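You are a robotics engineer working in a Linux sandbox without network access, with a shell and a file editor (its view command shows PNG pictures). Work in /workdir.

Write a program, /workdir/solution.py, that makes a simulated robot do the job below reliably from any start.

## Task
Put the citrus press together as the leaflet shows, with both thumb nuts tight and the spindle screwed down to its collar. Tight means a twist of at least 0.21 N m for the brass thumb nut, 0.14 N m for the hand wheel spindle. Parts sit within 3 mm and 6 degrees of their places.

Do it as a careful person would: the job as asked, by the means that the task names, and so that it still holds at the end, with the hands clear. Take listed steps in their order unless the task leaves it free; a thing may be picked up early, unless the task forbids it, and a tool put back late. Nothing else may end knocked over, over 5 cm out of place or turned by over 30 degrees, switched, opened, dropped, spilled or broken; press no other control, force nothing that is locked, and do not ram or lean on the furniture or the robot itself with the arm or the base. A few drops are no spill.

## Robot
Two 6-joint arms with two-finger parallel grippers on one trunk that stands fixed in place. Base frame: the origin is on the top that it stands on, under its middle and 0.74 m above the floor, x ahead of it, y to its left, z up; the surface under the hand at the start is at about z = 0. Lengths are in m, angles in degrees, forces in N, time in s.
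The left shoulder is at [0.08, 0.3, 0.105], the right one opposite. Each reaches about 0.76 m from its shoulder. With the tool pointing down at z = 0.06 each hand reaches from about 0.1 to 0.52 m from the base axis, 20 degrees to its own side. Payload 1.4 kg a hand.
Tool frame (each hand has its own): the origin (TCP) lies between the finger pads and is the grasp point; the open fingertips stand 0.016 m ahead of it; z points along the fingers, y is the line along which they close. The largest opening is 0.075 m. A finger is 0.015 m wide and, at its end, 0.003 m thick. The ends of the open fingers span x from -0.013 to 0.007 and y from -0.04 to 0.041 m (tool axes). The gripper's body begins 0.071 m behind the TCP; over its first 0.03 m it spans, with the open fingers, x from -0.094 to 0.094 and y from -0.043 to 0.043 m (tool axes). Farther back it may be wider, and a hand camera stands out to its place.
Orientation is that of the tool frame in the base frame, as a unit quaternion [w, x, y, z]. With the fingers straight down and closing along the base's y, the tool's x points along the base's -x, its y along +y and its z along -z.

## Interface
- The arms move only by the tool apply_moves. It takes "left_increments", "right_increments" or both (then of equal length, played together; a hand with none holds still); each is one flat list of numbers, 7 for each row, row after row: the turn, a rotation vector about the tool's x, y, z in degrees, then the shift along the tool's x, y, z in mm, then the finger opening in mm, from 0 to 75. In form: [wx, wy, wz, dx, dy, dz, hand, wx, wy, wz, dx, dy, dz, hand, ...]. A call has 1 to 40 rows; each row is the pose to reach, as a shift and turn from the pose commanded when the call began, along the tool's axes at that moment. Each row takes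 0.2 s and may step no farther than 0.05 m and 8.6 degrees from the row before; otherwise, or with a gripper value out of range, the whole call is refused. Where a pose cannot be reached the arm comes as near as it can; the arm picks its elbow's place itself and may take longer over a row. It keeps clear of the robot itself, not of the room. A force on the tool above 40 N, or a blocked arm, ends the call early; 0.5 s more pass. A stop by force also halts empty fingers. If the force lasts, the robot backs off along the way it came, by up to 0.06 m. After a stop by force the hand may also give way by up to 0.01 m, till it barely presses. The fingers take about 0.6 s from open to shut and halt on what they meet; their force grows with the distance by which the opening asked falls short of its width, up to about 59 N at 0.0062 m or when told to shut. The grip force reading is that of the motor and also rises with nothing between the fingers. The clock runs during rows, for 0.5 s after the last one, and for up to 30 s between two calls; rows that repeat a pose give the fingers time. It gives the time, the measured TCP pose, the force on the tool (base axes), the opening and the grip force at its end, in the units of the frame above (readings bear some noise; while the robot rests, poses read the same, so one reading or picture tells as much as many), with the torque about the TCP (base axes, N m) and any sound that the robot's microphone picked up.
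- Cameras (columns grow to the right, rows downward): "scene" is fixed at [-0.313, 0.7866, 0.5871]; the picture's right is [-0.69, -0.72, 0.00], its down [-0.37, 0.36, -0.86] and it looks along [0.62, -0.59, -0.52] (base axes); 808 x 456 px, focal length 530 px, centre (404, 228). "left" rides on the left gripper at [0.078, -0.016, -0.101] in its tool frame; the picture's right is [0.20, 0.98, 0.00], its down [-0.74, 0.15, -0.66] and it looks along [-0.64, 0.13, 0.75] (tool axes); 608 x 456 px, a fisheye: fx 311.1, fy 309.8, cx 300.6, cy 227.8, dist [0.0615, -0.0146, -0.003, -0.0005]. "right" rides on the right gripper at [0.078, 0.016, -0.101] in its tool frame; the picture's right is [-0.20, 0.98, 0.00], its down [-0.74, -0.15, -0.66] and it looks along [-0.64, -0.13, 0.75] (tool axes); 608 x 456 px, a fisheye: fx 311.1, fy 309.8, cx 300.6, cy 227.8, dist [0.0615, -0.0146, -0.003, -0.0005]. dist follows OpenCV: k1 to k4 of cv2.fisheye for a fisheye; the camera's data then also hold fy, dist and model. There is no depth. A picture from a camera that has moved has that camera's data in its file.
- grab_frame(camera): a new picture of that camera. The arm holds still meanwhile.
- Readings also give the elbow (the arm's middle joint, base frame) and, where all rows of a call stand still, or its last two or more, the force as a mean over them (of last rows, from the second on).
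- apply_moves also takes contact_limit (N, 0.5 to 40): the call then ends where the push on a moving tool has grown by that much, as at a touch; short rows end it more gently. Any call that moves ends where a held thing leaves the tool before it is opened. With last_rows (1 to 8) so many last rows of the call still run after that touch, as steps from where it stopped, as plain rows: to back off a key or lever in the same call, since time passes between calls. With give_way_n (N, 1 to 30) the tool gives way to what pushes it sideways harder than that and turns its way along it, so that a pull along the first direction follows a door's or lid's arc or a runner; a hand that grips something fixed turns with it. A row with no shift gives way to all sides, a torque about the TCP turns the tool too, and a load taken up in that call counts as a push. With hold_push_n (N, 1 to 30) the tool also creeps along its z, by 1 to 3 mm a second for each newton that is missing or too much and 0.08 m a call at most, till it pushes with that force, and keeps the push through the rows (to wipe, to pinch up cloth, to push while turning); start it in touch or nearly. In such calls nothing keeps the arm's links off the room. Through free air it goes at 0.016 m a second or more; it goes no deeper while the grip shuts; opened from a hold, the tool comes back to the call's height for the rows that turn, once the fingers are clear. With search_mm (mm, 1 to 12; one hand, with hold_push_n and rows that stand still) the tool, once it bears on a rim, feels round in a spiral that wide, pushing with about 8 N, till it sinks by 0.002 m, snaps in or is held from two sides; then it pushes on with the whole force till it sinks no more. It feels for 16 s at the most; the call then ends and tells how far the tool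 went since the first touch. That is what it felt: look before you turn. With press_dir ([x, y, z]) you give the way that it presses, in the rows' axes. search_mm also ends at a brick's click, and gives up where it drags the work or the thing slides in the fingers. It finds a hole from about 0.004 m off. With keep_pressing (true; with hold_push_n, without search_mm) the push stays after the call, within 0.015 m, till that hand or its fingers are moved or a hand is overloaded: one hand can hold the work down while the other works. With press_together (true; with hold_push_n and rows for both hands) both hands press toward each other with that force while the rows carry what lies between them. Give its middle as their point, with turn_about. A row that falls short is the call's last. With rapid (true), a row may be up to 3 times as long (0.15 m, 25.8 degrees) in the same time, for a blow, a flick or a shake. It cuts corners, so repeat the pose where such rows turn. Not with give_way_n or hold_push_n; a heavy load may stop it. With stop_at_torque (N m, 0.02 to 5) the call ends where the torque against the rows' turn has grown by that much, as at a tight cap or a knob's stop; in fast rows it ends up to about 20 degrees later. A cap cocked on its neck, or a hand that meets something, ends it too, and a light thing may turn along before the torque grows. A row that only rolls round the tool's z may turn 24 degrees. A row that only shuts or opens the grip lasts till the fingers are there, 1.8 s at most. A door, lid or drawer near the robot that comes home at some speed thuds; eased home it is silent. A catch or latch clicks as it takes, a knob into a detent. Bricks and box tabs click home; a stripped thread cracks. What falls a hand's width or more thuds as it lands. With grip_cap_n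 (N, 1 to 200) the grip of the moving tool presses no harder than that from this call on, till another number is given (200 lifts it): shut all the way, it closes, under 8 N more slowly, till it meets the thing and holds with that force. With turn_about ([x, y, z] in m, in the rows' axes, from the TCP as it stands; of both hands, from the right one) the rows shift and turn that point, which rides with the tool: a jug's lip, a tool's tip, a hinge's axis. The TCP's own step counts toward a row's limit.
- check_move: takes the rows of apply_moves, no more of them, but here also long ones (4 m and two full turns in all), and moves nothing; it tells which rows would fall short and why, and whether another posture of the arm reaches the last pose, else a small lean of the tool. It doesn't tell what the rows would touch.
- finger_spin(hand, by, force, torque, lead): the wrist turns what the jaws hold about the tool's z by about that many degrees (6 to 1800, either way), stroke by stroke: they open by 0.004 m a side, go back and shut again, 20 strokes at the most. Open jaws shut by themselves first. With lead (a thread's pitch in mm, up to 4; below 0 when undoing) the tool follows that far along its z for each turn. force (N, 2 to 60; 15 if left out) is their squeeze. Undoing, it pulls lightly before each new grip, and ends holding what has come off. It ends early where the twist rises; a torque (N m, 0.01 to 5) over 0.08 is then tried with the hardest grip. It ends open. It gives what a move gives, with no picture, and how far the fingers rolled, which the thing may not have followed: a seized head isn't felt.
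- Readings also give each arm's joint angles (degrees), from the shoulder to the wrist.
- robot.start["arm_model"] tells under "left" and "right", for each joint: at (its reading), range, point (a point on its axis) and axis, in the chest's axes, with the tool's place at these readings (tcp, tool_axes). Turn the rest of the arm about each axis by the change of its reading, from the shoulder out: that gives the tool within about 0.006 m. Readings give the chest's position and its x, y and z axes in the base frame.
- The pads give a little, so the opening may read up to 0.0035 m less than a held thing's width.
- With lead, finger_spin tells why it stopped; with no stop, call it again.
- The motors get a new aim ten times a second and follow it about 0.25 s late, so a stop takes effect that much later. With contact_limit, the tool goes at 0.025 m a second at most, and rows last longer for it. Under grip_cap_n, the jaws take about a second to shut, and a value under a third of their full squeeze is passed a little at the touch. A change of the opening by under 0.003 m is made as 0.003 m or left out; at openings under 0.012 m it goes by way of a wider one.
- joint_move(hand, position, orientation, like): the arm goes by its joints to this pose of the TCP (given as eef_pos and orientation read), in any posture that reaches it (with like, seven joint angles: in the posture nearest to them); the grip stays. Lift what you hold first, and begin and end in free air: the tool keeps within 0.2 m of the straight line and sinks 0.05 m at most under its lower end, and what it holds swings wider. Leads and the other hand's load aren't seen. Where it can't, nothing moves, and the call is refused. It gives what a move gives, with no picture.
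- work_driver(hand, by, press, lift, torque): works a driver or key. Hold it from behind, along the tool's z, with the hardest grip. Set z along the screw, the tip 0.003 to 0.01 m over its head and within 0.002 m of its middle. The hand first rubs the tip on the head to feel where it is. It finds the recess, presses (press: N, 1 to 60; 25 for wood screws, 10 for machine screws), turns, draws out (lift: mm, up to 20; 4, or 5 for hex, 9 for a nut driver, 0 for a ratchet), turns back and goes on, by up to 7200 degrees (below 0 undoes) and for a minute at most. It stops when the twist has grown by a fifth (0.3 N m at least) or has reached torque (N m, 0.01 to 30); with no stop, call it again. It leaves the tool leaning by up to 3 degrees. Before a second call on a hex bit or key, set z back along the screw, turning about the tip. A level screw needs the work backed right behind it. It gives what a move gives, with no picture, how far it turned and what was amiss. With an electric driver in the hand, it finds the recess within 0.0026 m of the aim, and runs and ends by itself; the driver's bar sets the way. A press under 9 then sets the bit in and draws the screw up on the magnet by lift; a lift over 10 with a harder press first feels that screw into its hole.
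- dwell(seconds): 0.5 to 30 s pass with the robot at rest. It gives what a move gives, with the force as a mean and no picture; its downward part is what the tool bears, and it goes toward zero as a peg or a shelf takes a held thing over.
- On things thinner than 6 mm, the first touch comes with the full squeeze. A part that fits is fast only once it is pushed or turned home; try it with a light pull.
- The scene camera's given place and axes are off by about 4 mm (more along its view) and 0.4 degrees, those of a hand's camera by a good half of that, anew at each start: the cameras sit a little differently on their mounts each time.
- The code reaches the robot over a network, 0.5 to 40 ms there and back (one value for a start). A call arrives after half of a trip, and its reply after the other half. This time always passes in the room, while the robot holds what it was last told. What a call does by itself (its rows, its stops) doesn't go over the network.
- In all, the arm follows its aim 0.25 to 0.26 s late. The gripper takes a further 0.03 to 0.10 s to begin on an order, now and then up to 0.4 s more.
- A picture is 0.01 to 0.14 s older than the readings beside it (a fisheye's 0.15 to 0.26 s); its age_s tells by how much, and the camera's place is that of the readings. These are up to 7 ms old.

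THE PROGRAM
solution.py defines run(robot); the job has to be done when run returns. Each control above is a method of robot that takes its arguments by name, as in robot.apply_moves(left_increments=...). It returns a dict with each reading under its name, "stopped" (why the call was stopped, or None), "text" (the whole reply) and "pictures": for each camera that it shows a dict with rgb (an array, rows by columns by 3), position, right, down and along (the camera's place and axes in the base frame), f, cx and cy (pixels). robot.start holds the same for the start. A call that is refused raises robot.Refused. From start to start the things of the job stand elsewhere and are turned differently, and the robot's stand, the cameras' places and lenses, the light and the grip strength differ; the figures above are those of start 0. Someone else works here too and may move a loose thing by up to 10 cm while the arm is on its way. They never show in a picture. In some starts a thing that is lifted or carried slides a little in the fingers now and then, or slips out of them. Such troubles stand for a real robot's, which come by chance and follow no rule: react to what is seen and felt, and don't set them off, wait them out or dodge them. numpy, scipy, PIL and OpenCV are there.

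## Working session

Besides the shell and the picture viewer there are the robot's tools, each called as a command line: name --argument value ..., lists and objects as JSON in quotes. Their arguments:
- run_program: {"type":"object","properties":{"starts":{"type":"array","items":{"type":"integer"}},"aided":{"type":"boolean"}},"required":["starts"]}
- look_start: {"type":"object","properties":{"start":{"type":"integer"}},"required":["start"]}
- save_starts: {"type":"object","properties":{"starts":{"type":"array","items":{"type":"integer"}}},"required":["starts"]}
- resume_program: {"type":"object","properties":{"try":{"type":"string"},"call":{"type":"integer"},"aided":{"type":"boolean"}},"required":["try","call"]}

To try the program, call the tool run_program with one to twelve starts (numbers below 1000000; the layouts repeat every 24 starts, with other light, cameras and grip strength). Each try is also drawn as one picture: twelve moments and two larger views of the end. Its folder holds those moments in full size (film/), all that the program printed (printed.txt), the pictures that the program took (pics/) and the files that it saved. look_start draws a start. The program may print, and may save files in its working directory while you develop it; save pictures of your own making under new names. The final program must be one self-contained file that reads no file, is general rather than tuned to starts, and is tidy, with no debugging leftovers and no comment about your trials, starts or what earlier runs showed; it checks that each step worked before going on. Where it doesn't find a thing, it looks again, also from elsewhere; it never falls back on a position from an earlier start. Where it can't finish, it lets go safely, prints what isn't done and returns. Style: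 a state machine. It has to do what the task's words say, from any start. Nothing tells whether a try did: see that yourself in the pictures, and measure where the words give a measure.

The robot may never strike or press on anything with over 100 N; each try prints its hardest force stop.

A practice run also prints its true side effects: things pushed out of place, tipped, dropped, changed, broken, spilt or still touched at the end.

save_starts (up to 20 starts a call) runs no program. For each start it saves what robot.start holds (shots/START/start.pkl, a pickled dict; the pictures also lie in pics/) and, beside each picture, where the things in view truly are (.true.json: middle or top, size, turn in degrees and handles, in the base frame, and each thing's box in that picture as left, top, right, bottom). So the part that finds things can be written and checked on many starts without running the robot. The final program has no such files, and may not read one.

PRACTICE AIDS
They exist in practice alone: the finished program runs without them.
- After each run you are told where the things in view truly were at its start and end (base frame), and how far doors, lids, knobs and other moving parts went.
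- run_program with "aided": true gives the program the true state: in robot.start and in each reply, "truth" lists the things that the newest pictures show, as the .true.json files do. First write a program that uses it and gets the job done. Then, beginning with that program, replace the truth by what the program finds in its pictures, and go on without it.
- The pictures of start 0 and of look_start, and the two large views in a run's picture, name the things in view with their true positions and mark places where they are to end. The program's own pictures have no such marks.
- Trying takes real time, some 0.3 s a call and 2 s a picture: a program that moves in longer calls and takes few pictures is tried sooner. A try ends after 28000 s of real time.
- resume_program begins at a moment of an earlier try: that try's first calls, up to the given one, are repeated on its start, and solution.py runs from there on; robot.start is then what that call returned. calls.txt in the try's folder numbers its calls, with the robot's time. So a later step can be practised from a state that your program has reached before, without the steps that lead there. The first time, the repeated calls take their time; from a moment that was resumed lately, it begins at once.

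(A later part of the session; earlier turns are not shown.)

run_program --starts '[144,149,153,132,133,134,135,136,137,141,142,143]' --aided false

```text
start 144: the program ran to its end; ended at 1711 s after 601 calls; force stops 0; side effects: none; picture: runs/027_start144/film.png
truly, at the start (base frame, m): press base middle [0.307, 0.029, 0.121], turned -95.0 degrees; steel juice cup middle [0.166, 0.151, 0.025], turned 4.0 degrees; yellow pulp sieve middle [0.282, 0.266, 0.013], turned -61.0 degrees; funnel cradle middle [0.167, 0.446, 0.006], turned -10.0 degrees; press funnel middle [0.138, -0.082, 0.022], turned -130.0 degrees; orange reamer cone middle [0.458, 0.072, 0.021], turned -145.0 degrees; press dome middle [0.346, -0.336, 0.029], turned 41.0 degrees; green yoke middle [0.417, 0.273, 0.007], turned -109.0 degrees; long black sleeve middle [0.419, -0.08, 0.055], turned -89.0 degrees; long black sleeve middle [0.42, -0.132, 0.055], turned -89.0 degrees; hand wheel spindle middle [0.22, -0.296, 0.016], turned -31.0 degrees; brass thumb nut middle [0.125, 0.09, 0.008], turned 0.0 degrees; brass thumb nut middle [0.589, 0.008, 0.008], turned 73.0 degrees; beech peg board middle [0.42, -0.142, 0.025], turned -89.0 degrees; leaflet middle [0.585, 0.399, 0.133], turned -93.0 degrees
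truly, at the end (base frame, m): press base middle [0.307, 0.029, 0.121], turned -95.0 degrees; funnel cradle middle [0.307, 0.028, 0.118], turned 85.0 degrees; press funnel middle [0.306, 0.029, 0.118], turned 168.0 degrees; orange reamer cone middle [0.306, 0.029, 0.147], turned -136.0 degrees; press dome middle [0.307, 0.029, 0.159], turned 126.0 degrees; green yoke middle [0.306, 0.029, 0.221], turned -95.0 degrees; long black sleeve middle [0.313, 0.101, 0.169], turned -52.0 degrees; long black sleeve middle [0.3, -0.042, 0.169], turned -65.0 degrees; hand wheel spindle middle [0.306, 0.029, 0.229], turned -39.0 degrees; brass thumb nut middle [0.313, 0.101, 0.236], turned 108.0 degrees; brass thumb nut middle [0.3, -0.043, 0.236], turned 111.0 degrees
Looking again for the spindle.
Looking again for the spindle.
The press is put together.

start 149: the program ran to its end; ended at 1883 s after 721 calls; force stops 0; side effects: none; picture: runs/027_start149/film.png
truly, at the start (base frame, m): press base middle [0.486, 0.036, 0.121], turned -34.0 degrees; steel juice cup middle [0.299, 0.143, 0.025], turned 115.0 degrees; yellow pulp sieve middle [0.551, 0.172, 0.013], turned 148.0 degrees; funnel cradle middle [0.58, 0.374, 0.006], turned -111.0 degrees; press funnel middle [0.366, 0.317, 0.022], turned -17.0 degrees; orange reamer cone middle [0.047, 0.101, 0.021], turned 168.0 degrees; press dome middle [0.335, -0.08, 0.029], turned -169.0 degrees; green yoke middle [0.671, 0.273, 0.007], turned -126.0 degrees; long black sleeve middle [0.241, 0.066, 0.055], turned -113.0 degrees; long black sleeve middle [0.221, 0.018, 0.055], turned -113.0 degrees; hand wheel spindle middle [0.248, -0.175, 0.016], turned -29.0 degrees; brass thumb nut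 middle [0.068, -0.169, 0.008], turned -45.0 degrees; brass thumb nut middle [0.425, -0.063, 0.008], turned -116.0 degrees; beech peg board middle [0.217, 0.009, 0.025], turned -113.0 degrees; leaflet middle [0.808, 0.186, 0.133], turned -137.0 degrees
truly, at the end (base frame, m): press base middle [0.486, 0.036, 0.121], turned -34.0 degrees; steel juice cup middle [0.486, 0.036, 0.043], turned 141.0 degrees; yellow pulp sieve middle [0.487, 0.037, 0.067], turned 107.0 degrees; funnel cradle middle [0.486, 0.036, 0.118], turned 146.0 degrees; press funnel middle [0.486, 0.036, 0.118], turned -70.0 degrees; press dome middle [0.486, 0.036, 0.159], turned -120.0 degrees; green yoke middle [0.486, 0.036, 0.221], turned 147.0 degrees; long black sleeve middle [0.426, 0.077, 0.169], turned -101.0 degrees; long black sleeve middle [0.546, -0.003, 0.169], turned -146.0 degrees; hand wheel spindle middle [0.486, 0.036, 0.229], turned -76.0 degrees; brass thumb nut middle [0.546, -0.004, 0.236], turned -14.0 degrees; brass thumb nut middle [0.426, 0.076, 0.236], turned -149.0 degrees
reach: the left arm was stopped (left hand out of reach, approached as far as the arm can: row 11 (row 11: the arm would meet the robot's body; short by 0.009 m and 0.0 degrees))
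The press is put together.

start 153: the program ran to its end; ended at 1813 s after 624 calls; force stops 0; side effects: none; picture: runs/027_start153/film.png
truly, at the start (base frame, m): press base middle [0.35, 0.085, 0.121], turned -133.0 degrees; steel juice cup middle [0.432, -0.054, 0.025], turned 139.0 degrees; yellow pulp sieve middle [0.236, 0.185, 0.013], turned -132.0 degrees; funnel cradle middle [0.284, 0.405, 0.006], turned 37.0 degrees; press funnel middle [0.142, 0.112, 0.022], turned -57.0 degrees; orange reamer cone middle [0.194, 0.017, 0.021], turned 121.0 degrees; press dome middle [0.11, -0.117, 0.029], turned 124.0 degrees; green yoke middle [0.546, 0.255, 0.007], turned -149.0 degrees; long black sleeve middle [0.387, -0.171, 0.055], turned -163.0 degrees; long black sleeve middle [0.337, -0.186, 0.055], turned -163.0 degrees; hand wheel spindle middle [0.206, -0.214, 0.016], turned -94.0 degrees; brass thumb nut middle [-0.113, -0.091, 0.008], turned -31.0 degrees; brass thumb nut middle [0.296, 0.23, 0.008], turned -61.0 degrees; beech peg board middle [0.327, -0.188, 0.025], turned -163.0 degrees; leaflet middle [0.767, 0.161, 0.133], turned -130.0 degrees
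truly, at the end (base frame, m): press base middle [0.35, 0.085, 0.121], turned -133.0 degrees; steel juice cup middle [0.35, 0.085, 0.043], turned 174.0 degrees; yellow pulp sieve middle [0.35, 0.084, 0.067], turned -154.0 degrees; funnel cradle middle [0.35, 0.084, 0.118], turned 47.0 degrees; press funnel middle [0.35, 0.085, 0.118], turned -101.0 degrees; press dome middle [0.351, 0.085, 0.159], turned 148.0 degrees; green yoke middle [0.349, 0.085, 0.221], turned -134.0 degrees; long black sleeve middle [0.3, 0.032, 0.169], turned -66.0 degrees; long black sleeve middle [0.399, 0.137, 0.169], turned -133.0 degrees; hand wheel spindle middle [0.349, 0.085, 0.229], turned -82.0 degrees; brass thumb nut middle [0.3, 0.032, 0.236], turned -109.0 degrees; brass thumb nut middle [0.399, 0.137, 0.236], turned -115.0 degrees
The press is put together.

start 132: the program ran to its end; ended at 1757 s after 611 calls; force stops 0; side effects: none; picture: runs/027_start132/film.png
truly, at the start (base frame, m): press base middle [0.367, 0.198, 0.121], turned -5.0 degrees; steel juice cup middle [0.15, 0.412, 0.025], turned -147.0 degrees; yellow pulp sieve middle [0.133, 0.509, 0.013], turned -104.0 degrees; funnel cradle middle [0.33, 0.564, 0.006], turned -74.0 degrees; press funnel middle [0.167, -0.02, 0.022], turned 143.0 degrees; orange reamer cone middle [0.327, -0.003, 0.021], turned -88.0 degrees; press dome middle [0.432, -0.151, 0.029], turned 42.0 degrees; green yoke middle [0.449, 0.498, 0.007], turned -87.0 degrees; long black sleeve middle [0.425, 0.089, 0.055], turned -89.0 degrees; long black sleeve middle [0.427, 0.037, 0.055], turned -89.0 degrees; hand wheel spindle middle [0.218, -0.139, 0.016], turned 87.0 degrees; brass thumb nut middle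 [0.322, 0.425, 0.008], turned -66.0 degrees; brass thumb nut middle [0.251, 0.342, 0.008], turned -119.0 degrees; beech peg board middle [0.427, 0.027, 0.025], turned -89.0 degrees; leaflet middle [0.589, 0.556, 0.133], turned -89.0 degrees
truly, at the end (base frame, m): press base middle [0.367, 0.198, 0.121], turned -5.0 degrees; steel juice cup middle [0.367, 0.198, 0.043], turned -24.0 degrees; yellow pulp sieve middle [0.367, 0.198, 0.067], turned -161.0 degrees; funnel cradle middle [0.366, 0.198, 0.118], turned 175.0 degrees; press funnel middle [0.367, 0.198, 0.118], turned -168.0 degrees; orange reamer cone middle [0.366, 0.199, 0.147], turned 170.0 degrees; press dome middle [0.367, 0.198, 0.159], turned 37.0 degrees; green yoke middle [0.366, 0.198, 0.221], turned 175.0 degrees; long black sleeve middle [0.438, 0.191, 0.169], turned -132.0 degrees; long black sleeve middle [0.295, 0.204, 0.169], turned -133.0 degrees; hand wheel spindle middle [0.366, 0.198, 0.229], turned -158.0 degrees; brass thumb nut middle [0.295, 0.204, 0.236], turned -52.0 degrees; brass thumb nut middle [0.438, 0.192, 0.236], turned -71.0 degrees
The press is put together.

start 133: the program ran to its end; ended at 1651 s after 596 calls; force stops 0; side effects: none; picture: runs/027_start133/film.png
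truly, at the start (base frame, m): press base middle [0.27, 0.122, 0.121], turned -91.0 degrees; steel juice cup middle [0.264, 0.296, 0.025], turned 30.0 degrees; yellow pulp sieve middle [0.168, 0.388, 0.013], turned 4.0 degrees; funnel cradle middle [0.277, 0.499, 0.006], turned -94.0 degrees; press funnel middle [0.248, -0.096, 0.022], turned -163.0 degrees; orange reamer cone middle [0.034, -0.117, 0.021], turned -149.0 degrees; press dome middle [0.345, -0.259, 0.029], turned -106.0 degrees; green yoke middle [0.375, 0.452, 0.007], turned 90.0 degrees; long black sleeve middle [0.425, -0.01, 0.055], turned -67.0 degrees; long black sleeve middle [0.445, -0.058, 0.055], turned -67.0 degrees; hand wheel spindle middle [0.13, 0.047, 0.016], turned 127.0 degrees; brass thumb nut middle [0.396, 0.094, 0.008], turned -158.0 degrees; brass thumb nut middle [0.248, -0.303, 0.008], turned -48.0 degrees; leaflet middle [0.546, 0.431, 0.133], turned -90.0 degrees; beech peg board middle [0.449, -0.067, 0.025], turned -67.0 degrees
truly, at the end (base frame, m): press base middle [0.27, 0.121, 0.121], turned -91.0 degrees; steel juice cup middle [0.268, 0.121, 0.043], turned -99.0 degrees; yellow pulp sieve middle [0.269, 0.122, 0.067], turned 18.0 degrees; funnel cradle middle [0.27, 0.122, 0.118], turned 89.0 degrees; press funnel middle [0.27, 0.121, 0.118], turned -138.0 degrees; press dome middle [0.27, 0.121, 0.159], turned -70.0 degrees; green yoke middle [0.27, 0.121, 0.221], turned 89.0 degrees; long black sleeve middle [0.271, 0.194, 0.169], turned -23.0 degrees; long black sleeve middle [0.268, 0.049, 0.169], turned -113.0 degrees; hand wheel spindle middle [0.27, 0.121, 0.229], turned 171.0 degrees; brass thumb nut middle [0.271, 0.193, 0.236], turned -90.0 degrees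; brass thumb nut middle [0.268, 0.05, 0.236], turned -42.0 degrees
The press is put together.

start 134: the program ran to its end; ended at 1759 s after 598 calls; force stops 0; side effects: none; picture: runs/027_start134/film.png
truly, at the start (base frame, m): press base middle [0.321, 0.262, 0.121], turned -89.0 degrees; steel juice cup middle [0.145, 0.377, 0.025], turned -153.0 degrees; yellow pulp sieve middle [0.479, 0.269, 0.013], turned 26.0 degrees; funnel cradle middle [0.104, 0.529, 0.006], turned -54.0 degrees; press funnel middle [0.182, 0.147, 0.022], turned 20.0 degrees; orange reamer cone middle [0.061, 0.126, 0.021], turned 119.0 degrees; press dome middle [0.305, 0.093, 0.029], turned 115.0 degrees; green yoke middle [0.364, 0.592, 0.007], turned 97.0 degrees; long black sleeve middle [0.442, 0.087, 0.055], turned -107.0 degrees; long black sleeve middle [0.427, 0.037, 0.055], turned -107.0 degrees; hand wheel spindle middle [0.494, -0.049, 0.016], turned 29.0 degrees; brass thumb nut middle [0.292, 0.449, 0.008], turned -54.0 degrees; brass thumb nut middle [0.225, -0.134, 0.008], turned 42.0 degrees; beech peg board middle [0.424, 0.027, 0.025], turned -107.0 degrees; leaflet middle [0.541, 0.598, 0.133], turned -100.0 degrees
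truly, at the end (base frame, m): press base middle [0.32, 0.263, 0.121], turned -89.0 degrees; steel juice cup middle [0.321, 0.263, 0.043], turned -145.0 degrees; yellow pulp sieve middle [0.32, 0.263, 0.067], turned 26.0 degrees; funnel cradle middle [0.32, 0.262, 0.118], turned 91.0 degrees; press funnel middle [0.321, 0.262, 0.118], turned 54.0 degrees; orange reamer cone middle [0.321, 0.263, 0.147], turned -69.0 degrees; press dome middle [0.321, 0.263, 0.159], turned 145.0 degrees; green yoke middle [0.32, 0.263, 0.221], turned 91.0 degrees; long black sleeve middle [0.321, 0.191, 0.169], turned -127.0 degrees; long black sleeve middle [0.32, 0.335, 0.169], turned -112.0 degrees; hand wheel spindle middle [0.32, 0.263, 0.229], turned -137.0 degrees; brass thumb nut middle [0.321, 0.191, 0.236], turned -43.0 degrees; brass thumb nut middle [0.32, 0.334, 0.236], turned 75.0 degrees
The press is put together.

start 135: the program ran to its end; ended at 1598 s after 569 calls; force stops 0; side effects: none; picture: runs/027_start135/film.png
truly, at the start (base frame, m): press base middle [0.41, 0.134, 0.121], turned 79.0 degrees; steel juice cup middle [0.327, 0.319, 0.025], turned 12.0 degrees; yellow pulp sieve middle [0.276, 0.219, 0.013], turned 87.0 degrees; funnel cradle middle [0.182, 0.446, 0.006], turned -110.0 degrees; press funnel middle [0.175, 0.146, 0.022], turned 11.0 degrees; orange reamer cone middle [0.182, 0.048, 0.021], turned -172.0 degrees; press dome middle [0.132, -0.183, 0.029], turned 134.0 degrees; green yoke middle [0.411, 0.504, 0.007], turned 101.0 degrees; long black sleeve middle [0.376, -0.065, 0.055], turned -64.0 degrees; long black sleeve middle [0.399, -0.112, 0.055], turned -64.0 degrees; hand wheel spindle middle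 [0.451, -0.217, 0.016], turned -86.0 degrees; brass thumb nut middle [0.258, 0.119, 0.008], turned -72.0 degrees; brass thumb nut middle [0.257, -0.219, 0.008], turned -174.0 degrees; beech peg board middle [0.404, -0.121, 0.025], turned -64.0 degrees; leaflet middle [0.589, 0.47, 0.133], turned -90.0 degrees
truly, at the end (base frame, m): press base middle [0.41, 0.134, 0.121], turned 79.0 degrees; steel juice cup middle [0.411, 0.133, 0.043], turned 45.0 degrees; yellow pulp sieve middle [0.41, 0.134, 0.067], turned 83.0 degrees; funnel cradle middle [0.41, 0.134, 0.118], turned 79.0 degrees; press funnel middle [0.41, 0.135, 0.118], turned -32.0 degrees; press dome middle [0.41, 0.133, 0.159], turned -118.0 degrees; green yoke middle [0.409, 0.134, 0.221], turned 78.0 degrees; long black sleeve middle [0.423, 0.204, 0.169], turned -4.0 degrees; long black sleeve middle [0.395, 0.063, 0.169], turned -45.0 degrees; hand wheel spindle middle [0.409, 0.134, 0.229], turned -111.0 degrees; brass thumb nut middle [0.424, 0.204, 0.236], turned 21.0 degrees; brass thumb nut middle [0.396, 0.063, 0.236], turned -97.0 degrees
The press is put together.

start 136: the program ran to its end; ended at 1727 s after 605 calls; force stops 0; side effects: none; picture: runs/027_start136/film.png
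truly, at the start (base frame, m): press base middle [0.372, 0.021, 0.121], turned 6.0 degrees; steel juice cup middle [0.292, 0.231, 0.025], turned -84.0 degrees; yellow pulp sieve middle [0.181, 0.264, 0.013], turned -138.0 degrees; funnel cradle middle [0.315, 0.376, 0.006], turned -114.0 degrees; press funnel middle [0.144, 0.009, 0.022], turned 76.0 degrees; orange reamer cone middle [0.44, -0.404, 0.021], turned -118.0 degrees; press dome middle [0.174, -0.244, 0.029], turned -95.0 degrees; green yoke middle [0.433, 0.281, 0.007], turned 85.0 degrees; long black sleeve middle [0.347, -0.162, 0.055], turned -90.0 degrees; long black sleeve middle [0.348, -0.214, 0.055], turned -90.0 degrees; hand wheel spindle middle [0.398, -0.168, 0.021], turned 170.0 degrees; brass thumb nut middle [0.23, -0.037, 0.008], turned -20.0 degrees; brass thumb nut middle [0.505, -0.079, 0.008], turned -178.0 degrees; beech peg board middle [0.348, -0.224, 0.025], turned -90.0 degrees; leaflet middle [0.577, 0.365, 0.133], turned -90.0 degrees
truly, at the end (base frame, m): press base middle [0.372, 0.021, 0.121], turned 6.0 degrees; steel juice cup middle [0.373, 0.022, 0.043], turned -153.0 degrees; yellow pulp sieve middle [0.372, 0.021, 0.067], turned -117.0 degrees; funnel cradle middle [0.373, 0.02, 0.118], turned -174.0 degrees; press dome middle [0.373, 0.019, 0.159], turned -74.0 degrees; green yoke middle [0.372, 0.021, 0.221], turned 6.0 degrees; long black sleeve middle [0.443, 0.028, 0.169], turned -78.0 degrees; hand wheel spindle middle [0.372, 0.021, 0.229], turned -89.0 degrees; brass thumb nut middle [0.443, 0.028, 0.236], turned -79.0 degrees; brass thumb nut middle [0.3, 0.013, 0.236], turned 165.0 degrees
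The press is put together.

start 137: the program ran to its end; ended at 1903 s after 661 calls; force stops 0; side effects: none; picture: runs/027_start137/film.png
truly, at the start (base frame, m): press base middle [0.47, 0.178, 0.121], turned 122.0 degrees; steel juice cup middle [0.449, 0.483, 0.025], turned -4.0 degrees; yellow pulp sieve middle [0.394, 0.347, 0.013], turned 67.0 degrees; funnel cradle middle [0.575, 0.391, 0.006], turned -110.0 degrees; press funnel middle [0.245, 0.148, 0.022], turned 43.0 degrees; orange reamer cone middle [0.507, -0.036, 0.021], turned -59.0 degrees; press dome middle [0.156, 0.034, 0.029], turned -86.0 degrees; green yoke middle [0.669, 0.284, 0.007], turned 52.0 degrees; long black sleeve middle [0.296, -0.053, 0.055], turned -148.0 degrees; long black sleeve middle [0.252, -0.08, 0.055], turned -148.0 degrees; hand wheel spindle middle [0.113, -0.11, 0.016], turned -69.0 degrees; brass thumb nut middle [0.372, 0.08, 0.008], turned 102.0 degrees; brass thumb nut middle [0.329, 0.257, 0.008], turned -11.0 degrees; beech peg board middle [0.243, -0.085, 0.025], turned -148.0 degrees
truly, at the end (base frame, m): press base middle [0.47, 0.178, 0.121], turned 122.0 degrees; steel juice cup middle [0.469, 0.179, 0.043], turned 12.0 degrees; yellow pulp sieve middle [0.47, 0.178, 0.067], turned 60.0 degrees; funnel cradle middle [0.47, 0.178, 0.118], turned -58.0 degrees; press funnel middle [0.469, 0.178, 0.118], turned 35.0 degrees; orange reamer cone middle [0.469, 0.178, 0.147], turned -56.0 degrees; press dome middle [0.47, 0.178, 0.159], turned 35.0 degrees; green yoke middle [0.47, 0.178, 0.221], turned -58.0 degrees; long black sleeve middle [0.432, 0.239, 0.169], turned -36.0 degrees; long black sleeve middle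 [0.507, 0.117, 0.169], turned -58.0 degrees; hand wheel spindle middle [0.47, 0.178, 0.229], turned -81.0 degrees; brass thumb nut middle [0.508, 0.117, 0.236], turned 146.0 degrees; brass thumb nut middle [0.432, 0.239, 0.236], turned 58.0 degrees
Looking again for the cup.
check: the dome does not sit as it should
The press is put together.

start 141: the program ran to its end; ended at 1455 s after 579 calls; force stops 0; side effects: ct knob tipped; ct knob was pushed out of place; ct knob was dropped, not set down; picture: runs/027_start141/film.png
truly, at the start (base frame, m): press base middle [0.283, 0.064, 0.121], turned 93.0 degrees; steel juice cup middle [0.405, 0.038, 0.025], turned -66.0 degrees; yellow pulp sieve middle [0.14, 0.173, 0.013], turned -10.0 degrees; funnel cradle middle [0.224, 0.384, 0.006], turned 41.0 degrees; press funnel middle [0.374, -0.303, 0.022], turned -141.0 degrees; orange reamer cone middle [0.255, -0.335, 0.021], turned -138.0 degrees; press dome middle [0.253, -0.456, 0.029], turned -113.0 degrees; green yoke middle [0.404, 0.239, 0.007], turned 80.0 degrees; long black sleeve middle [0.551, -0.134, 0.055], turned -111.0 degrees; long black sleeve middle [0.532, -0.183, 0.055], turned -111.0 degrees; hand wheel spindle middle [0.344, -0.199, 0.016], turned -14.0 degrees; brass thumb nut middle [0.43, -0.425, 0.008], turned -167.0 degrees; brass thumb nut middle [0.259, -0.088, 0.008], turned -15.0 degrees; beech peg board middle [0.529, -0.192, 0.025], turned -111.0 degrees; leaflet middle [0.585, 0.329, 0.133], turned -91.0 degrees; gold top knob middle [0.42, 0.645, 0.022], turned 90.0 degrees
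truly, at the end (base frame, m): press base middle [0.282, 0.064, 0.121], turned 93.0 degrees; steel juice cup middle [0.282, 0.065, 0.043], turned -130.0 degrees; yellow pulp sieve middle [0.282, 0.064, 0.067], turned -7.0 degrees; funnel cradle middle [0.282, 0.064, 0.118], turned -87.0 degrees; press funnel middle [0.283, 0.064, 0.118], turned -90.0 degrees; press dome middle [0.281, 0.065, 0.159], turned -27.0 degrees; green yoke middle [0.282, 0.064, 0.221], turned 93.0 degrees; long black sleeve middle [0.278, 0.136, 0.169], turned 0.0 degrees; long black sleeve middle [0.286, -0.008, 0.169], turned -27.0 degrees; hand wheel spindle middle [0.344, -0.199, 0.016], turned -14.0 degrees; brass thumb nut middle [0.43, -0.425, 0.008], turned -167.0 degrees; brass thumb nut middle [0.278, 0.136, 0.236], turned -49.0 degrees
check: the nut does not sit as it should
tighten: the fingers have lost the nut
tighten: the fingers have lost the nut
screw: the nut does not show on its thread
screw: the nut does not show on its thread
tighten: the fingers have lost the nut
tighten: the fingers have lost the nut
screw: the nut does not show on its thread
take_up: the nut does not show on its thread
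tighten: the fingers have lost the nut
tighten: the fingers have lost the nut
tighten: the fingers have lost the nut
Not done: nut, spindle

start 142: the program ran to its end; ended at 1864 s after 682 calls; force stops 0; side effects: none; picture: runs/027_start142/film.png
truly, at the start (base frame, m): press base middle [0.237, 0.174, 0.121], turned -180.0 degrees; steel juice cup middle [0.494, 0.089, 0.025], turned -140.0 degrees; yellow pulp sieve middle [0.179, 0.435, 0.013], turned 149.0 degrees; funnel cradle middle [0.329, 0.367, 0.006], turned -81.0 degrees; press funnel middle [0.27, -0.05, 0.022], turned 104.0 degrees; orange reamer cone middle [0.093, -0.071, 0.021], turned 8.0 degrees; press dome middle [0.343, -0.257, 0.029], turned -179.0 degrees; green yoke middle [0.421, 0.455, 0.007], turned -94.0 degrees; long black sleeve middle [0.363, 0.033, 0.055], turned -77.0 degrees; long black sleeve middle [0.375, -0.018, 0.055], turned -77.0 degrees; hand wheel spindle middle [0.241, -0.269, 0.016], turned -58.0 degrees; brass thumb nut middle [0.252, 0.063, 0.008], turned 33.0 degrees; brass thumb nut middle [0.425, -0.217, 0.008], turned -103.0 degrees; leaflet middle [0.572, 0.505, 0.133], turned -89.0 degrees; beech peg board middle [0.377, -0.028, 0.025], turned -77.0 degrees
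truly, at the end (base frame, m): press base middle [0.237, 0.174, 0.121], turned -180.0 degrees; steel juice cup middle [0.237, 0.172, 0.043], turned -140.0 degrees; yellow pulp sieve middle [0.236, 0.173, 0.067], turned -15.0 degrees; funnel cradle middle [0.237, 0.174, 0.118], turned 180.0 degrees; press funnel middle [0.237, 0.173, 0.118], turned 137.0 degrees; orange reamer cone middle [0.236, 0.172, 0.147], turned 97.0 degrees; press dome middle [0.236, 0.173, 0.159], turned -73.0 degrees; green yoke middle [0.236, 0.174, 0.221], turned 180.0 degrees; long black sleeve middle [0.309, 0.173, 0.169], turned -82.0 degrees; long black sleeve middle [0.165, 0.173, 0.169], turned 27.0 degrees; hand wheel spindle middle [0.236, 0.174, 0.229], turned -58.0 degrees; brass thumb nut middle [0.309, 0.174, 0.236], turned 5.0 degrees; brass thumb nut middle [0.165, 0.173, 0.236], turned -123.0 degrees
check: the dome does not sit as it should
lower: the nut does not go down
lower: the nut does not go down
The press is put together.

start 143: the program ran to its end; ended at 1676 s after 598 calls; force stops 0; side effects: none; picture: runs/027_start143/film.png
truly, at the start (base frame, m): press base middle [0.317, 0.191, 0.121], turned 11.0 degrees; steel juice cup middle [0.077, 0.477, 0.025], turned 32.0 degrees; yellow pulp sieve middle [0.185, 0.369, 0.013], turned 57.0 degrees; funnel cradle middle [0.317, 0.452, 0.006], turned -84.0 degrees; press funnel middle [0.178, 0.039, 0.022], turned 36.0 degrees; orange reamer cone middle [0.16, -0.171, 0.021], turned -4.0 degrees; press dome middle [0.414, -0.158, 0.029], turned -37.0 degrees; green yoke middle [0.405, 0.464, 0.007], turned -91.0 degrees; long black sleeve middle [0.394, 0.067, 0.055], turned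 -112.0 degrees; long black sleeve middle [0.374, 0.019, 0.055], turned -112.0 degrees; hand wheel spindle middle [0.129, -0.073, 0.016], turned -83.0 degrees; brass thumb nut middle [0.327, -0.153, 0.008], turned -59.0 degrees; brass thumb nut middle [0.51, -0.038, 0.008], turned 84.0 degrees; leaflet middle [0.586, 0.499, 0.133], turned -89.0 degrees; beech peg board middle [0.37, 0.01, 0.025], turned -112.0 degrees
truly, at the end (base frame, m): press base middle [0.317, 0.192, 0.121], turned 11.0 degrees; steel juice cup middle [0.318, 0.191, 0.043], turned -46.0 degrees; yellow pulp sieve middle [0.318, 0.192, 0.067], turned -76.0 degrees; funnel cradle middle [0.317, 0.191, 0.118], turned -169.0 degrees; press funnel middle [0.317, 0.192, 0.118], turned 107.0 degrees; orange reamer cone middle [0.317, 0.192, 0.147], turned 97.0 degrees; press dome middle [0.317, 0.192, 0.159], turned -26.0 degrees; green yoke middle [0.316, 0.192, 0.221], turned -169.0 degrees; long black sleeve middle [0.388, 0.206, 0.169], turned -100.0 degrees; long black sleeve middle [0.246, 0.178, 0.169], turned -101.0 degrees; hand wheel spindle middle [0.316, 0.192, 0.229], turned -156.0 degrees; brass thumb nut middle [0.388, 0.206, 0.236], turned -47.0 degrees; brass thumb nut middle [0.247, 0.177, 0.236], turned 111.0 degrees
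Looking again for the sieve.
The press is put together.
```

View /workdir/runs/027_start141/film.png

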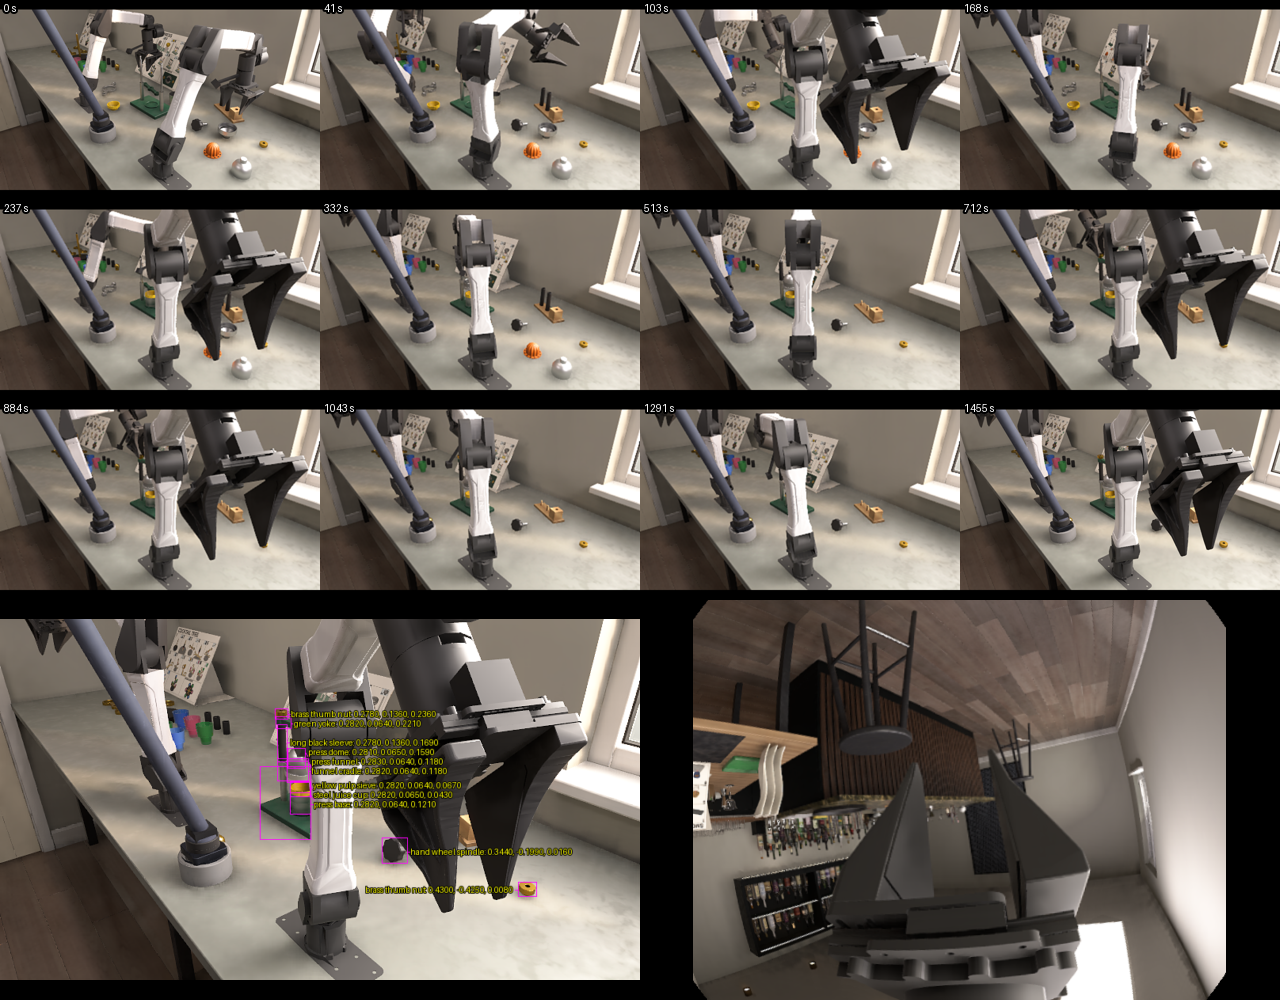

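```bash
cd /workdir; cp -r src src_v15; cp solution.py src_v15/solution_final.py.txt; cat runs/027_start141/printed.txt; ls runs/027_start141 runs/027_start141/film; ls runs/027_start141/pics | wc -l; ls runs/027_start141/pics | head -60; grep -l "knob" -r shots --include=*.json | cut -d/ -f2 | sort -n | uniq | tr '\n' ' '
```

```text
check: the nut does not sit as it should
tighten: the fingers have lost the nut
tighten: the fingers have lost the nut
screw: the nut does not show on its thread
screw: the nut does not show on its thread
tighten: the fingers have lost the nut
tighten: the fingers have lost the nut
screw: the nut does not show on its thread
take_up: the nut does not show on its thread
tighten: the fingers have lost the nut
tighten: the fingers have lost the nut
tighten: the fingers have lost the nut
Not done: nut, spindle
runs/027_start141:
calls.txt
film
film.png
pics
printed.txt
solution.py

runs/027_start141/film:
00_0s.png
01_41s.png
02_103s.png
03_168s.png
04_237s.png
05_332s.png
06_513s.png
07_712s.png
08_884s.png
09_1043s.png
10_1291s.png
11_1455s.png
292
000_left.json
000_left.png
000_right.json
000_right.png
000_scene.json
000_scene.png
009_left.json
009_left.png
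012_left.json
012_left.png
014_left.json
014_left.png
017_left.json
017_left.png
021_right.json
021_right.png
023_right.json
023_right.png
026_right.json
026_right.png
029_right.json
029_right.png
032_right.json
032_right.png
035_right.json
035_right.png
039_left.json
039_left.png
041_left.json
041_left.png
045_right.json
045_right.png
048_right.json
048_right.png
050_right.json
050_right.png
055_left.json
055_left.png
057_left.json
057_left.png
060_left.json
060_left.png
062_left.json
062_left.png
065_left.json
065_left.png
067_left.json
067_left.png
071_right.json
071_right.png
073_right.json
073_right.png
076_right.json
076_right.png
079_right.json
079_right.png
082_right.json
082_right.png
087_right.json
087_right.png
3 10 19 21 
```

```bash
cd /workdir; cat src/80_lookout.py; cat src/20_parts.py
```

```text
class Lookout:
    """Finds things on the table, with both hands' cameras."""

    def __init__(self, scene, planner, rig):
        self.scene, self.planner, self.rig = scene, planner, rig
        xy = np.stack(np.meshgrid(np.arange(-190, 800, 35), np.arange(-700, 740, 35)), -1).reshape(-1, 2)
        self.points = np.c_[xy, np.full(len(xy), 12.0)]
        self.begin()

    def begin(self, near=None):
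        """Start a new search with no pictures, above all round a place."""
        self.views, self.near = [], near

    def wanted(self):
        """How much a further picture of each point of the table is wanted."""
        scene, points = self.scene, self.points
        reach = np.min([length(points - arm.foot[:3, 3]) for arm in scene.arms], 0)
        wanted = np.clip((720 - reach) / 120, 0, 1) * scene.free(points[:, :2])
        if self.near is None:
            wanted *= 0.25 + np.exp(-(length((points - [320, 50, 0]) * [1, 0.65, 0]) / 350) ** 2)
        else:
            wanted *= 0.03 + np.exp(-(length((points - self.near)[:, :2]) / 130) ** 2)
        return wanted * np.exp(-sum(self.planner.sight_lines(view, points) for view in self.views) / 0.6)

    def sweep(self, arms, count):
        """Take so many pictures with each arm."""
        for arm in arms:
            self.rig.park(self.scene.other(arm))
            wanted = self.wanted()
            for _ in range(count):
                q = self.planner.vantage(arm, self.points, wanted)
                if q is not None and self.visit(arm, q):
                    wanted *= np.exp(-self.planner.sight_lines(self.views[-1], self.points) / 0.6)

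    def visit(self, arm, q):
        arrived = self.rig.travel(arm, q, OPEN)
        if arrived:
            self.views.append(self.rig.look(arm))
        return arrived

    def study_base(self, arms, count):
        """Calibrate the arms by pictures of the base, from postures unlike those so far."""
        base = self.scene.base
        for arm in arms:
            self.rig.park(self.scene.other(arm))
            for _ in range(count):
                points = carry(base.world(), [(x, y, z) for x in (-80, 80) for y, z in ((-55, 16), (55, 16), (0, 130))])
                so_far = np.array([view.read for view in self.views if view.arm is arm] or [arm.read])
                q = self.planner.viewpoint(arm, points, (270, 430), elevations=(30, 80), subjects=[base], unlike=so_far)
                if q is not None and self.visit(arm, q):
                    self.scene.calibrate(self.views[-1:])

    def circle(self, thing, elevations):
        """Bring each hand's camera in turn near a thing, from a new side each time. Yields the arms as they arrive."""
        world, sights = thing.world(), []
        points = carry(world, load_balls(thing, shift())[::3, :3])
        for arm in sorted(self.scene.arms, key=lambda arm: length((arm.tool() - world)[:3, 3])) * 3:
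            q = self.planner.viewpoint(arm, points, (140, 280), sights, elevations, [thing])
            if len(sights) < 4 and q is not None and self.rig.travel(arm, q, OPEN):
                sights.append(world[:3, 3] - (arm.tool() @ arm.mount)[:3, 3])
                yield arm

    def trace(self, thing, overhead):
        """Look for a thing that may have fallen over: try all lies at the likely places, and again from near by."""
        scene, shape, places = self.scene, thing.kind.shape, []
        for rest in thing.rests:
            for _, pose in overhead.candidates(thing.kind, rest, lambda xy: scene.free(xy, scene.all(BOARD)), 3):
                middle = carry(pose, [shape.middle])[0]
                if all(length((middle - place)[:2]) > 22 for place in places):
                    places.append(middle)
        places.sort(key=lambda place: length((place - self.near)[:2]))
        guesses = [(0.2 - length((place - self.near)[:2]) / 2000, *lie) for place in places[:6] for lie in thing.lies(place)]
        if scene.try_out(thing, guesses, self.views):
            self.views += [self.rig.look(arm) for arm in self.circle(thing, (25, 60))]
            guesses = [(0.12, *lie) for lie in thing.lies(carry(thing.pose, [shape.middle])[0])]
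            thing.pose = None
            scene.try_out(thing, guesses, self.views)

    def missing(self):
        return [thing for thing in self.scene.things if thing.pose is None]

    def recognise(self, overhead):
        """Look for the missing things in the pictures so far."""
        scene = self.scene
        board, = scene.all(BOARD)
        for thing in self.missing():
            if thing.kind is SLEEVE and board.pose is not None:
                pegs = [peg for peg in board.world() @ PEGS if all(
                    length(other.world()[:3, 3] - peg[:3, 3]) > 20 for other in scene.known() if other.kind is SLEEVE)]
                if scene.try_out(thing, [(0.2, peg, [1, 1, 0.02, 2, 2, 0.5]) for peg in pegs], self.views):
                    continue
            if thing.astray and thing.kind.tumbles:
                self.trace(thing, overhead)
            else:
                scene.detect(thing, overhead)


# ---------------------------------------------------------------------------------------------
# The parts. Each has its origin in the middle of its underside, with z up as it is fitted.
# ---------------------------------------------------------------------------------------------
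POST = 72.0  # the posts stand this far to either side of the base's middle
POST_THREAD, POST_TOP = 226.0, 241.0


def pointing(azimuth, tilt):
    """Tool orientation with the fingers tilted from straight down toward an azimuth."""
    return turn(Z, azimuth) @ turn(Y, 180 - np.asarray(tilt, float))


@dataclass(eq=False)
class Hold:
    """A way to hold a part: the tool's pose in the part's axes, and the width between the fingers."""
    tool: np.ndarray
    width: float
    drawback: float


def pinches(width, floors, tilts, places=(shift(),), drawback=0.0):
    """Holds that lean toward the x axis of each place, with the fingertips down to each floor."""
    sines, cosines = np.sin(np.radians(tilts)), np.cos(np.radians(tilts))
    return [Hold(place @ shift(4.5 * sin, 0, floor + 7 * cos + 8 * abs(sin)) @ pointing(0, tilt) @ shift(1, 0, -9),
                 width, drawback + abs(tilt) / 30)
            for place in places for floor in floors for tilt, sin, cos in zip(tilts, sines, cosines)]


def girths(width, height, short=0.0):
    """Holds from all sides for a round part that has fallen over, with the fingertips so far short of the usual."""
    return [Hold(shift(z=height) @ pointing(0, tilt) @ shift(1, 0, -9 - short), width, 2)
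            for tilt in (*range(-138, -60, 12), *range(32, 120, 12))]


def endwise(width, radius, height, drawback=0.0):
    """Holds from the side that close along a round part's axis."""
    return [Hold(shift(radius, 0, height) @ turn(Y, -90) @ turn(Z, roll), width, drawback) for roll in (90, -90)]


def lying(radius, height, tilt):
    """The pose in which a round part is tilted so far, with its rim of that radius and height on the table."""
    return turn(Y, tilt) @ shift(-radius, 0, -height)


@dataclass(eq=False)
class Kind:
    name: str
    shape: Shape
    period: float = 0  # it looks the same after this turn about z; 0 if it is round
    colour: str = 'steel'
    patch: tuple = (0, 0, 0)  # a point of the part near which that colour shows from above
    holds: list = ()
    rests: list = field(default_factory=lambda: [shift()])  # how it may lie on the table
    tumbles: list = ()  # how else it may lie after a fall
    halfway: list = ()  # how it can be let go of on the way from there to upright; it may settle further by itself
    rescues: list = ()  # further holds for that, and for when it is hard to get at
    weight: float = 0.0  # N
    agreement: float = 0.3  # at least this share of its outline meets edges in a picture that shows it

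    def turns(self):
        """The turns about z that make no difference."""
        return turn(Z, np.arange(0, 360, self.period or 7.5))


def post(x):
    return Lathe([(0, 16), (8.9, 16), (8.9, 112), (4.95, 112), (4.95, POST_THREAD), (3.5, POST_THREAD),
                  (3.5, POST_TOP), (0, POST_TOP)], x)


STEEP, LEANING = range(-20, 41, 10), (0, 10, 20, 26, 32, 38, 44, 48, 52, 60, 68)
SLANTED = (-40, -34, 38, 46, 56)
BASE = Kind('base', Shape(box((-95, 95), (-60, 60), (0, 16)), tube(32.4, 28.9, 16, 20.4), post(POST), post(-POST)),
            180, 'green', (0, 0, 16))
CUP = Kind('cup', Shape(Lathe([(0, 0), (25.6, 0), (29, 50), (26.8, 50), (23.6, 2), (0, 2)])),
           holds=pinches(56, [30], STEEP), weight=0.8,
           tumbles=[lying(25.6, 0, 86.1), lying(0, 50, 180)], halfway=[lying(25.6, 0, 86.1)],
           rescues=girths(55, 27) + endwise(50, 22, 25, 5) + pinches(3, [39], range(-10, 51, 12), shift(y=[27.4, -27.4])))
SIEVE = Kind('sieve', Shape(Lathe([(0, 0), (18.8, 0), (26.5, 14), (29.5, 14), (29.5, 26), (26.3, 26), (16.4, 2.6),
                                   (0, 2.6)])), 0, 'yellow', (0, 0, 20), pinches(59, [16], STEEP), weight=0.15,
             tumbles=[lying(29.5, 14, 90), lying(0, 26, 180)], halfway=[lying(29.5, 14, 82), lying(29.5, 26, 94)],
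             rescues=pinches(59, [15], SLANTED) + pinches(59, [3], SLANTED, [lying(0, 26, 180)])
             + pinches(4, [19], (0, 15, 30), shift(y=[27.5, -27.5])))
CRADLE = Kind('cradle', Shape(tube(39.8, 32, 0, 12), eye_ring(12.7, 5.4, 12, POST), eye_ring(12.7, 5.4, 12, -POST),
                              box((38, 61), (-7.9, 7.9), (1, 11.4)), box((-61, -38), (-7.9, 7.9), (1, 11.4))), 180,
              holds=pinches(8, [2.5], LEANING, [turn(Z, around) @ shift(35.6) @ turn(Z, side)
                                                for around in range(45, 136, 15) for side in (90, -90)]),
              weight=1.1, agreement=0.28)
FUNNEL = Kind('funnel', Shape(Lathe([(9.8, 0), (13.8, 0), (13.8, 6), (30.5, 22), (30.5, 28), (36, 28), (36, 44),
                                     (33, 44), (33, 31), (27.2, 31), (27.2, 24), (9.8, 7)])),
              holds=pinches(3.5, [33.5], STEEP, shift(y=[34.1, -34.1])), weight=0.8,
              tumbles=[lying(13.8, 0, 51.6), lying(0, 44, 180)], halfway=[lying(36, 28, 88)],
              rescues=pinches(3.5, [33], (-50, -40, -30, 50), shift(y=[34.1, -34.1]))
              + pinches(27.6, [37], SLANTED, [lying(0, 44, 180)]))
CONE = Kind('cone', Shape(Lathe([(0, 0), (31.5, 0), (31.5, 2.5), (22.8, 2.5), (22.7, 23.5), (17.4, 33.2), (7.8, 39),
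                                 (0, 41)], smooth=(4, 5, 6))), 0, 'orange', (0, 0, 20), pinches(45, [13.5], STEEP),
            tumbles=[lying(31.5, 2.5, 114.7)], halfway=[lying(31.5, 0, 42), lying(31.5, 0, 85)],
            rescues=girths(45, 18), weight=0.3)
DOME = Kind('dome', Shape(Lathe([(0, 0), (30.45, 0), (30.45, 25.3), (26.9, 32.8), (22.2, 39.4), (9.7, 45.4), (9.7, 58),
                                 (0, 58)], smooth=(2, 3, 4))), holds=pinches(19.6, [46], STEEP), weight=0.95,
            tumbles=[lying(22.2, 39.4, 123.9)], halfway=[lying(30.45, 0, 34), lying(30.45, 0, 85)],
            rescues=girths(61, 16))
SLEEVE = Kind('sleeve', Shape(tube(9.1, 5.2, 0, 90)), 0, 'black', (0, 0, 50), pinches(18.2, [36, 58], range(30, 66, 5)),
              tumbles=[lying(9.1, 0, 90), shift(z=3) @ lying(9.1, 0, 83), shift(z=12) @ lying(9.1, 0, 58)],
              halfway=[lying(9.1, 0, 90)], rescues=girths(18.2, 48, 4) + girths(18.2, 76, 4), weight=0.25)
YOKE = Kind('yoke', Shape(tube(17, 5.9, 0, 14), tube(12.6, 5.3, 0, 14, POST), tube(12.6, 5.3, 0, 14, -POST),
                          box((14, 62), (-8, 8), (1, 13.5)), box((-62, -14), (-8, 8), (1, 13.5))),
            180, 'green', (0, 0, 12),
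            pinches(34, [2.5], LEANING, turn(Z, [-29, -15, 0, 15, 29]), 1)
            + pinches(34, [5], LEANING, turn(Z, [-37, 37]), 3) + pinches(16, [2.5], LEANING, shift([-36, 36]), 1.5),
            rescues=pinches(34, [2.5], (-40, -30, -20), turn(Z, [-29, 0, 29]), 2)
            + pinches(25.2, [2.5], (0, 20, 34, 48), shift(-POST) @ turn(Z, [-30, 0, 30]), 6), weight=2.2)
NUT = Kind('nut', Shape(Lathe([(3.9, 0), (8.5, 0), (8.5, 5.2), (13.9, 5.2), (13.9, 15.6), (3.9, 15.6)])),
           0, 'brass', (0, 0, 12), pinches(28, [3.5], LEANING), weight=0.7,
           tumbles=[lying(13.9, 5.2, 90), lying(0, 15.6, 180)], halfway=[lying(13.9, 15.6, 98)],
           rescues=girths(28, 10, 4) + pinches(28, [2.5], SLANTED, [lying(0, 15.6, 180)]))
SPINDLE = Kind('spindle', Shape(Lathe([(0, 0), (4.1, 0), (5.3, 6), (5.3, 38), (11, 38), (11, 43), (5.9, 43), (5.9, 62.8),
                                       (22.2, 62.8), (23.7, 64.2), (23.7, 76), (22.2, 77.4), (0, 77.4)],
                                      smooth=(2, 8, 9, 10, 11))),
               0, 'black', (0, 0, 69),
               pinches(48, [58], (-40, -30, -20, *range(28, 101, 8))) + endwise(15.5, 23, 70),
               [shift(z=3.9) @ turn(Y, 72), shift(z=13.5) @ turn(Y, 81)],
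               rescues=pinches(48, [58], (108, 116, -100, -108, -116)), weight=0.9, agreement=0.26)
PEGS = shift([-62, -10], 0, 9.6)  # where the sleeves stand on the board
BOARD = Kind('peg board', Shape(box((-85, 85), (-28, 28), (0, 9.6)), box((35, 75), (-20, 20), (9.6, 50)),
                                *(Lathe([(0, 9.6), (3.7, 9.6), (3.7, 36.5), (0, 38.5)], x, (2,)) for x in PEGS[:, X, 3])),
             360, 'beech', (55, 0, 48),
             pinches(7.4, [9], LEANING, [peg @ turn(Z, around) for peg in PEGS for around in range(0, 360, 20)]), agreement=0.27)
PERCHES = {YOKE: shift(55, 0, 50), NUT: shift(64, 9, 50)}  # where these can rest on the board's block
LEAFLET = Kind('leaflet', Shape(  # a wedge, with the green plan that is printed on its front
    Block([(x, y, z) for x in (-210, 210) for y, z in ((-96, 0), (40, 265), (96, 0))]),
    Block([(x, y + depth, z) for x in (66, 176) for y, z in ((-91.4, 9), (-60.1, 70)) for depth in (-0.5, 4)])),
    360, 'green', (84, -85, 22))


@dataclass
class Thread:
    pitch: float
    twist: float  # N m that make it tight
    grip: float  # N with which the pads slip at about twice that twist


@dataclass(eq=False)
class Step:
    """A step of the leaflet: a part and its seat, in the base's axes."""
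    kind: Kind
    seat: np.ndarray
    narrows: tuple  # the heights at which it has to find its way in, from the top down
    play: float  # how far to the side it may be there
    thread: Thread = None
    roomy: bool = False  # its seat leaves it room to lie farther off the middle than it may

    @property
    def loose(self):
        """Whether it has room to sit off its place, as neither a post nor a thread guides it."""
        return self.narrows[0] < POST_THREAD


STEPS = [Step(CUP, shift(z=18), (20.4,), 3),
         Step(SIEVE, shift(z=54), (68,), 4),
         Step(CRADLE, shift(z=112), (POST_TOP, POST_THREAD), 1.8),
         Step(FUNNEL, shift(z=96), (124,), 4),
         Step(CONE, shift(z=127), (140,), 1.5),
         Step(DOME, shift(z=130), (168,), 2.4, roomy=True),
         *(Step(SLEEVE, shift(x, 0, 124), (POST_TOP, POST_THREAD), 1.6) for x in (POST, -POST)),
         Step(YOKE, shift(z=214), (POST_TOP, POST_THREAD), 1.7),
         *(Step(NUT, shift(x, 0, 228), (POST_TOP,), 1, Thread(1.25, 0.21, 200)) for x in (POST, -POST)),
         Step(SPINDLE, shift(z=190), (228,), 2, Thread(1.75, 0.14, 22))]
```

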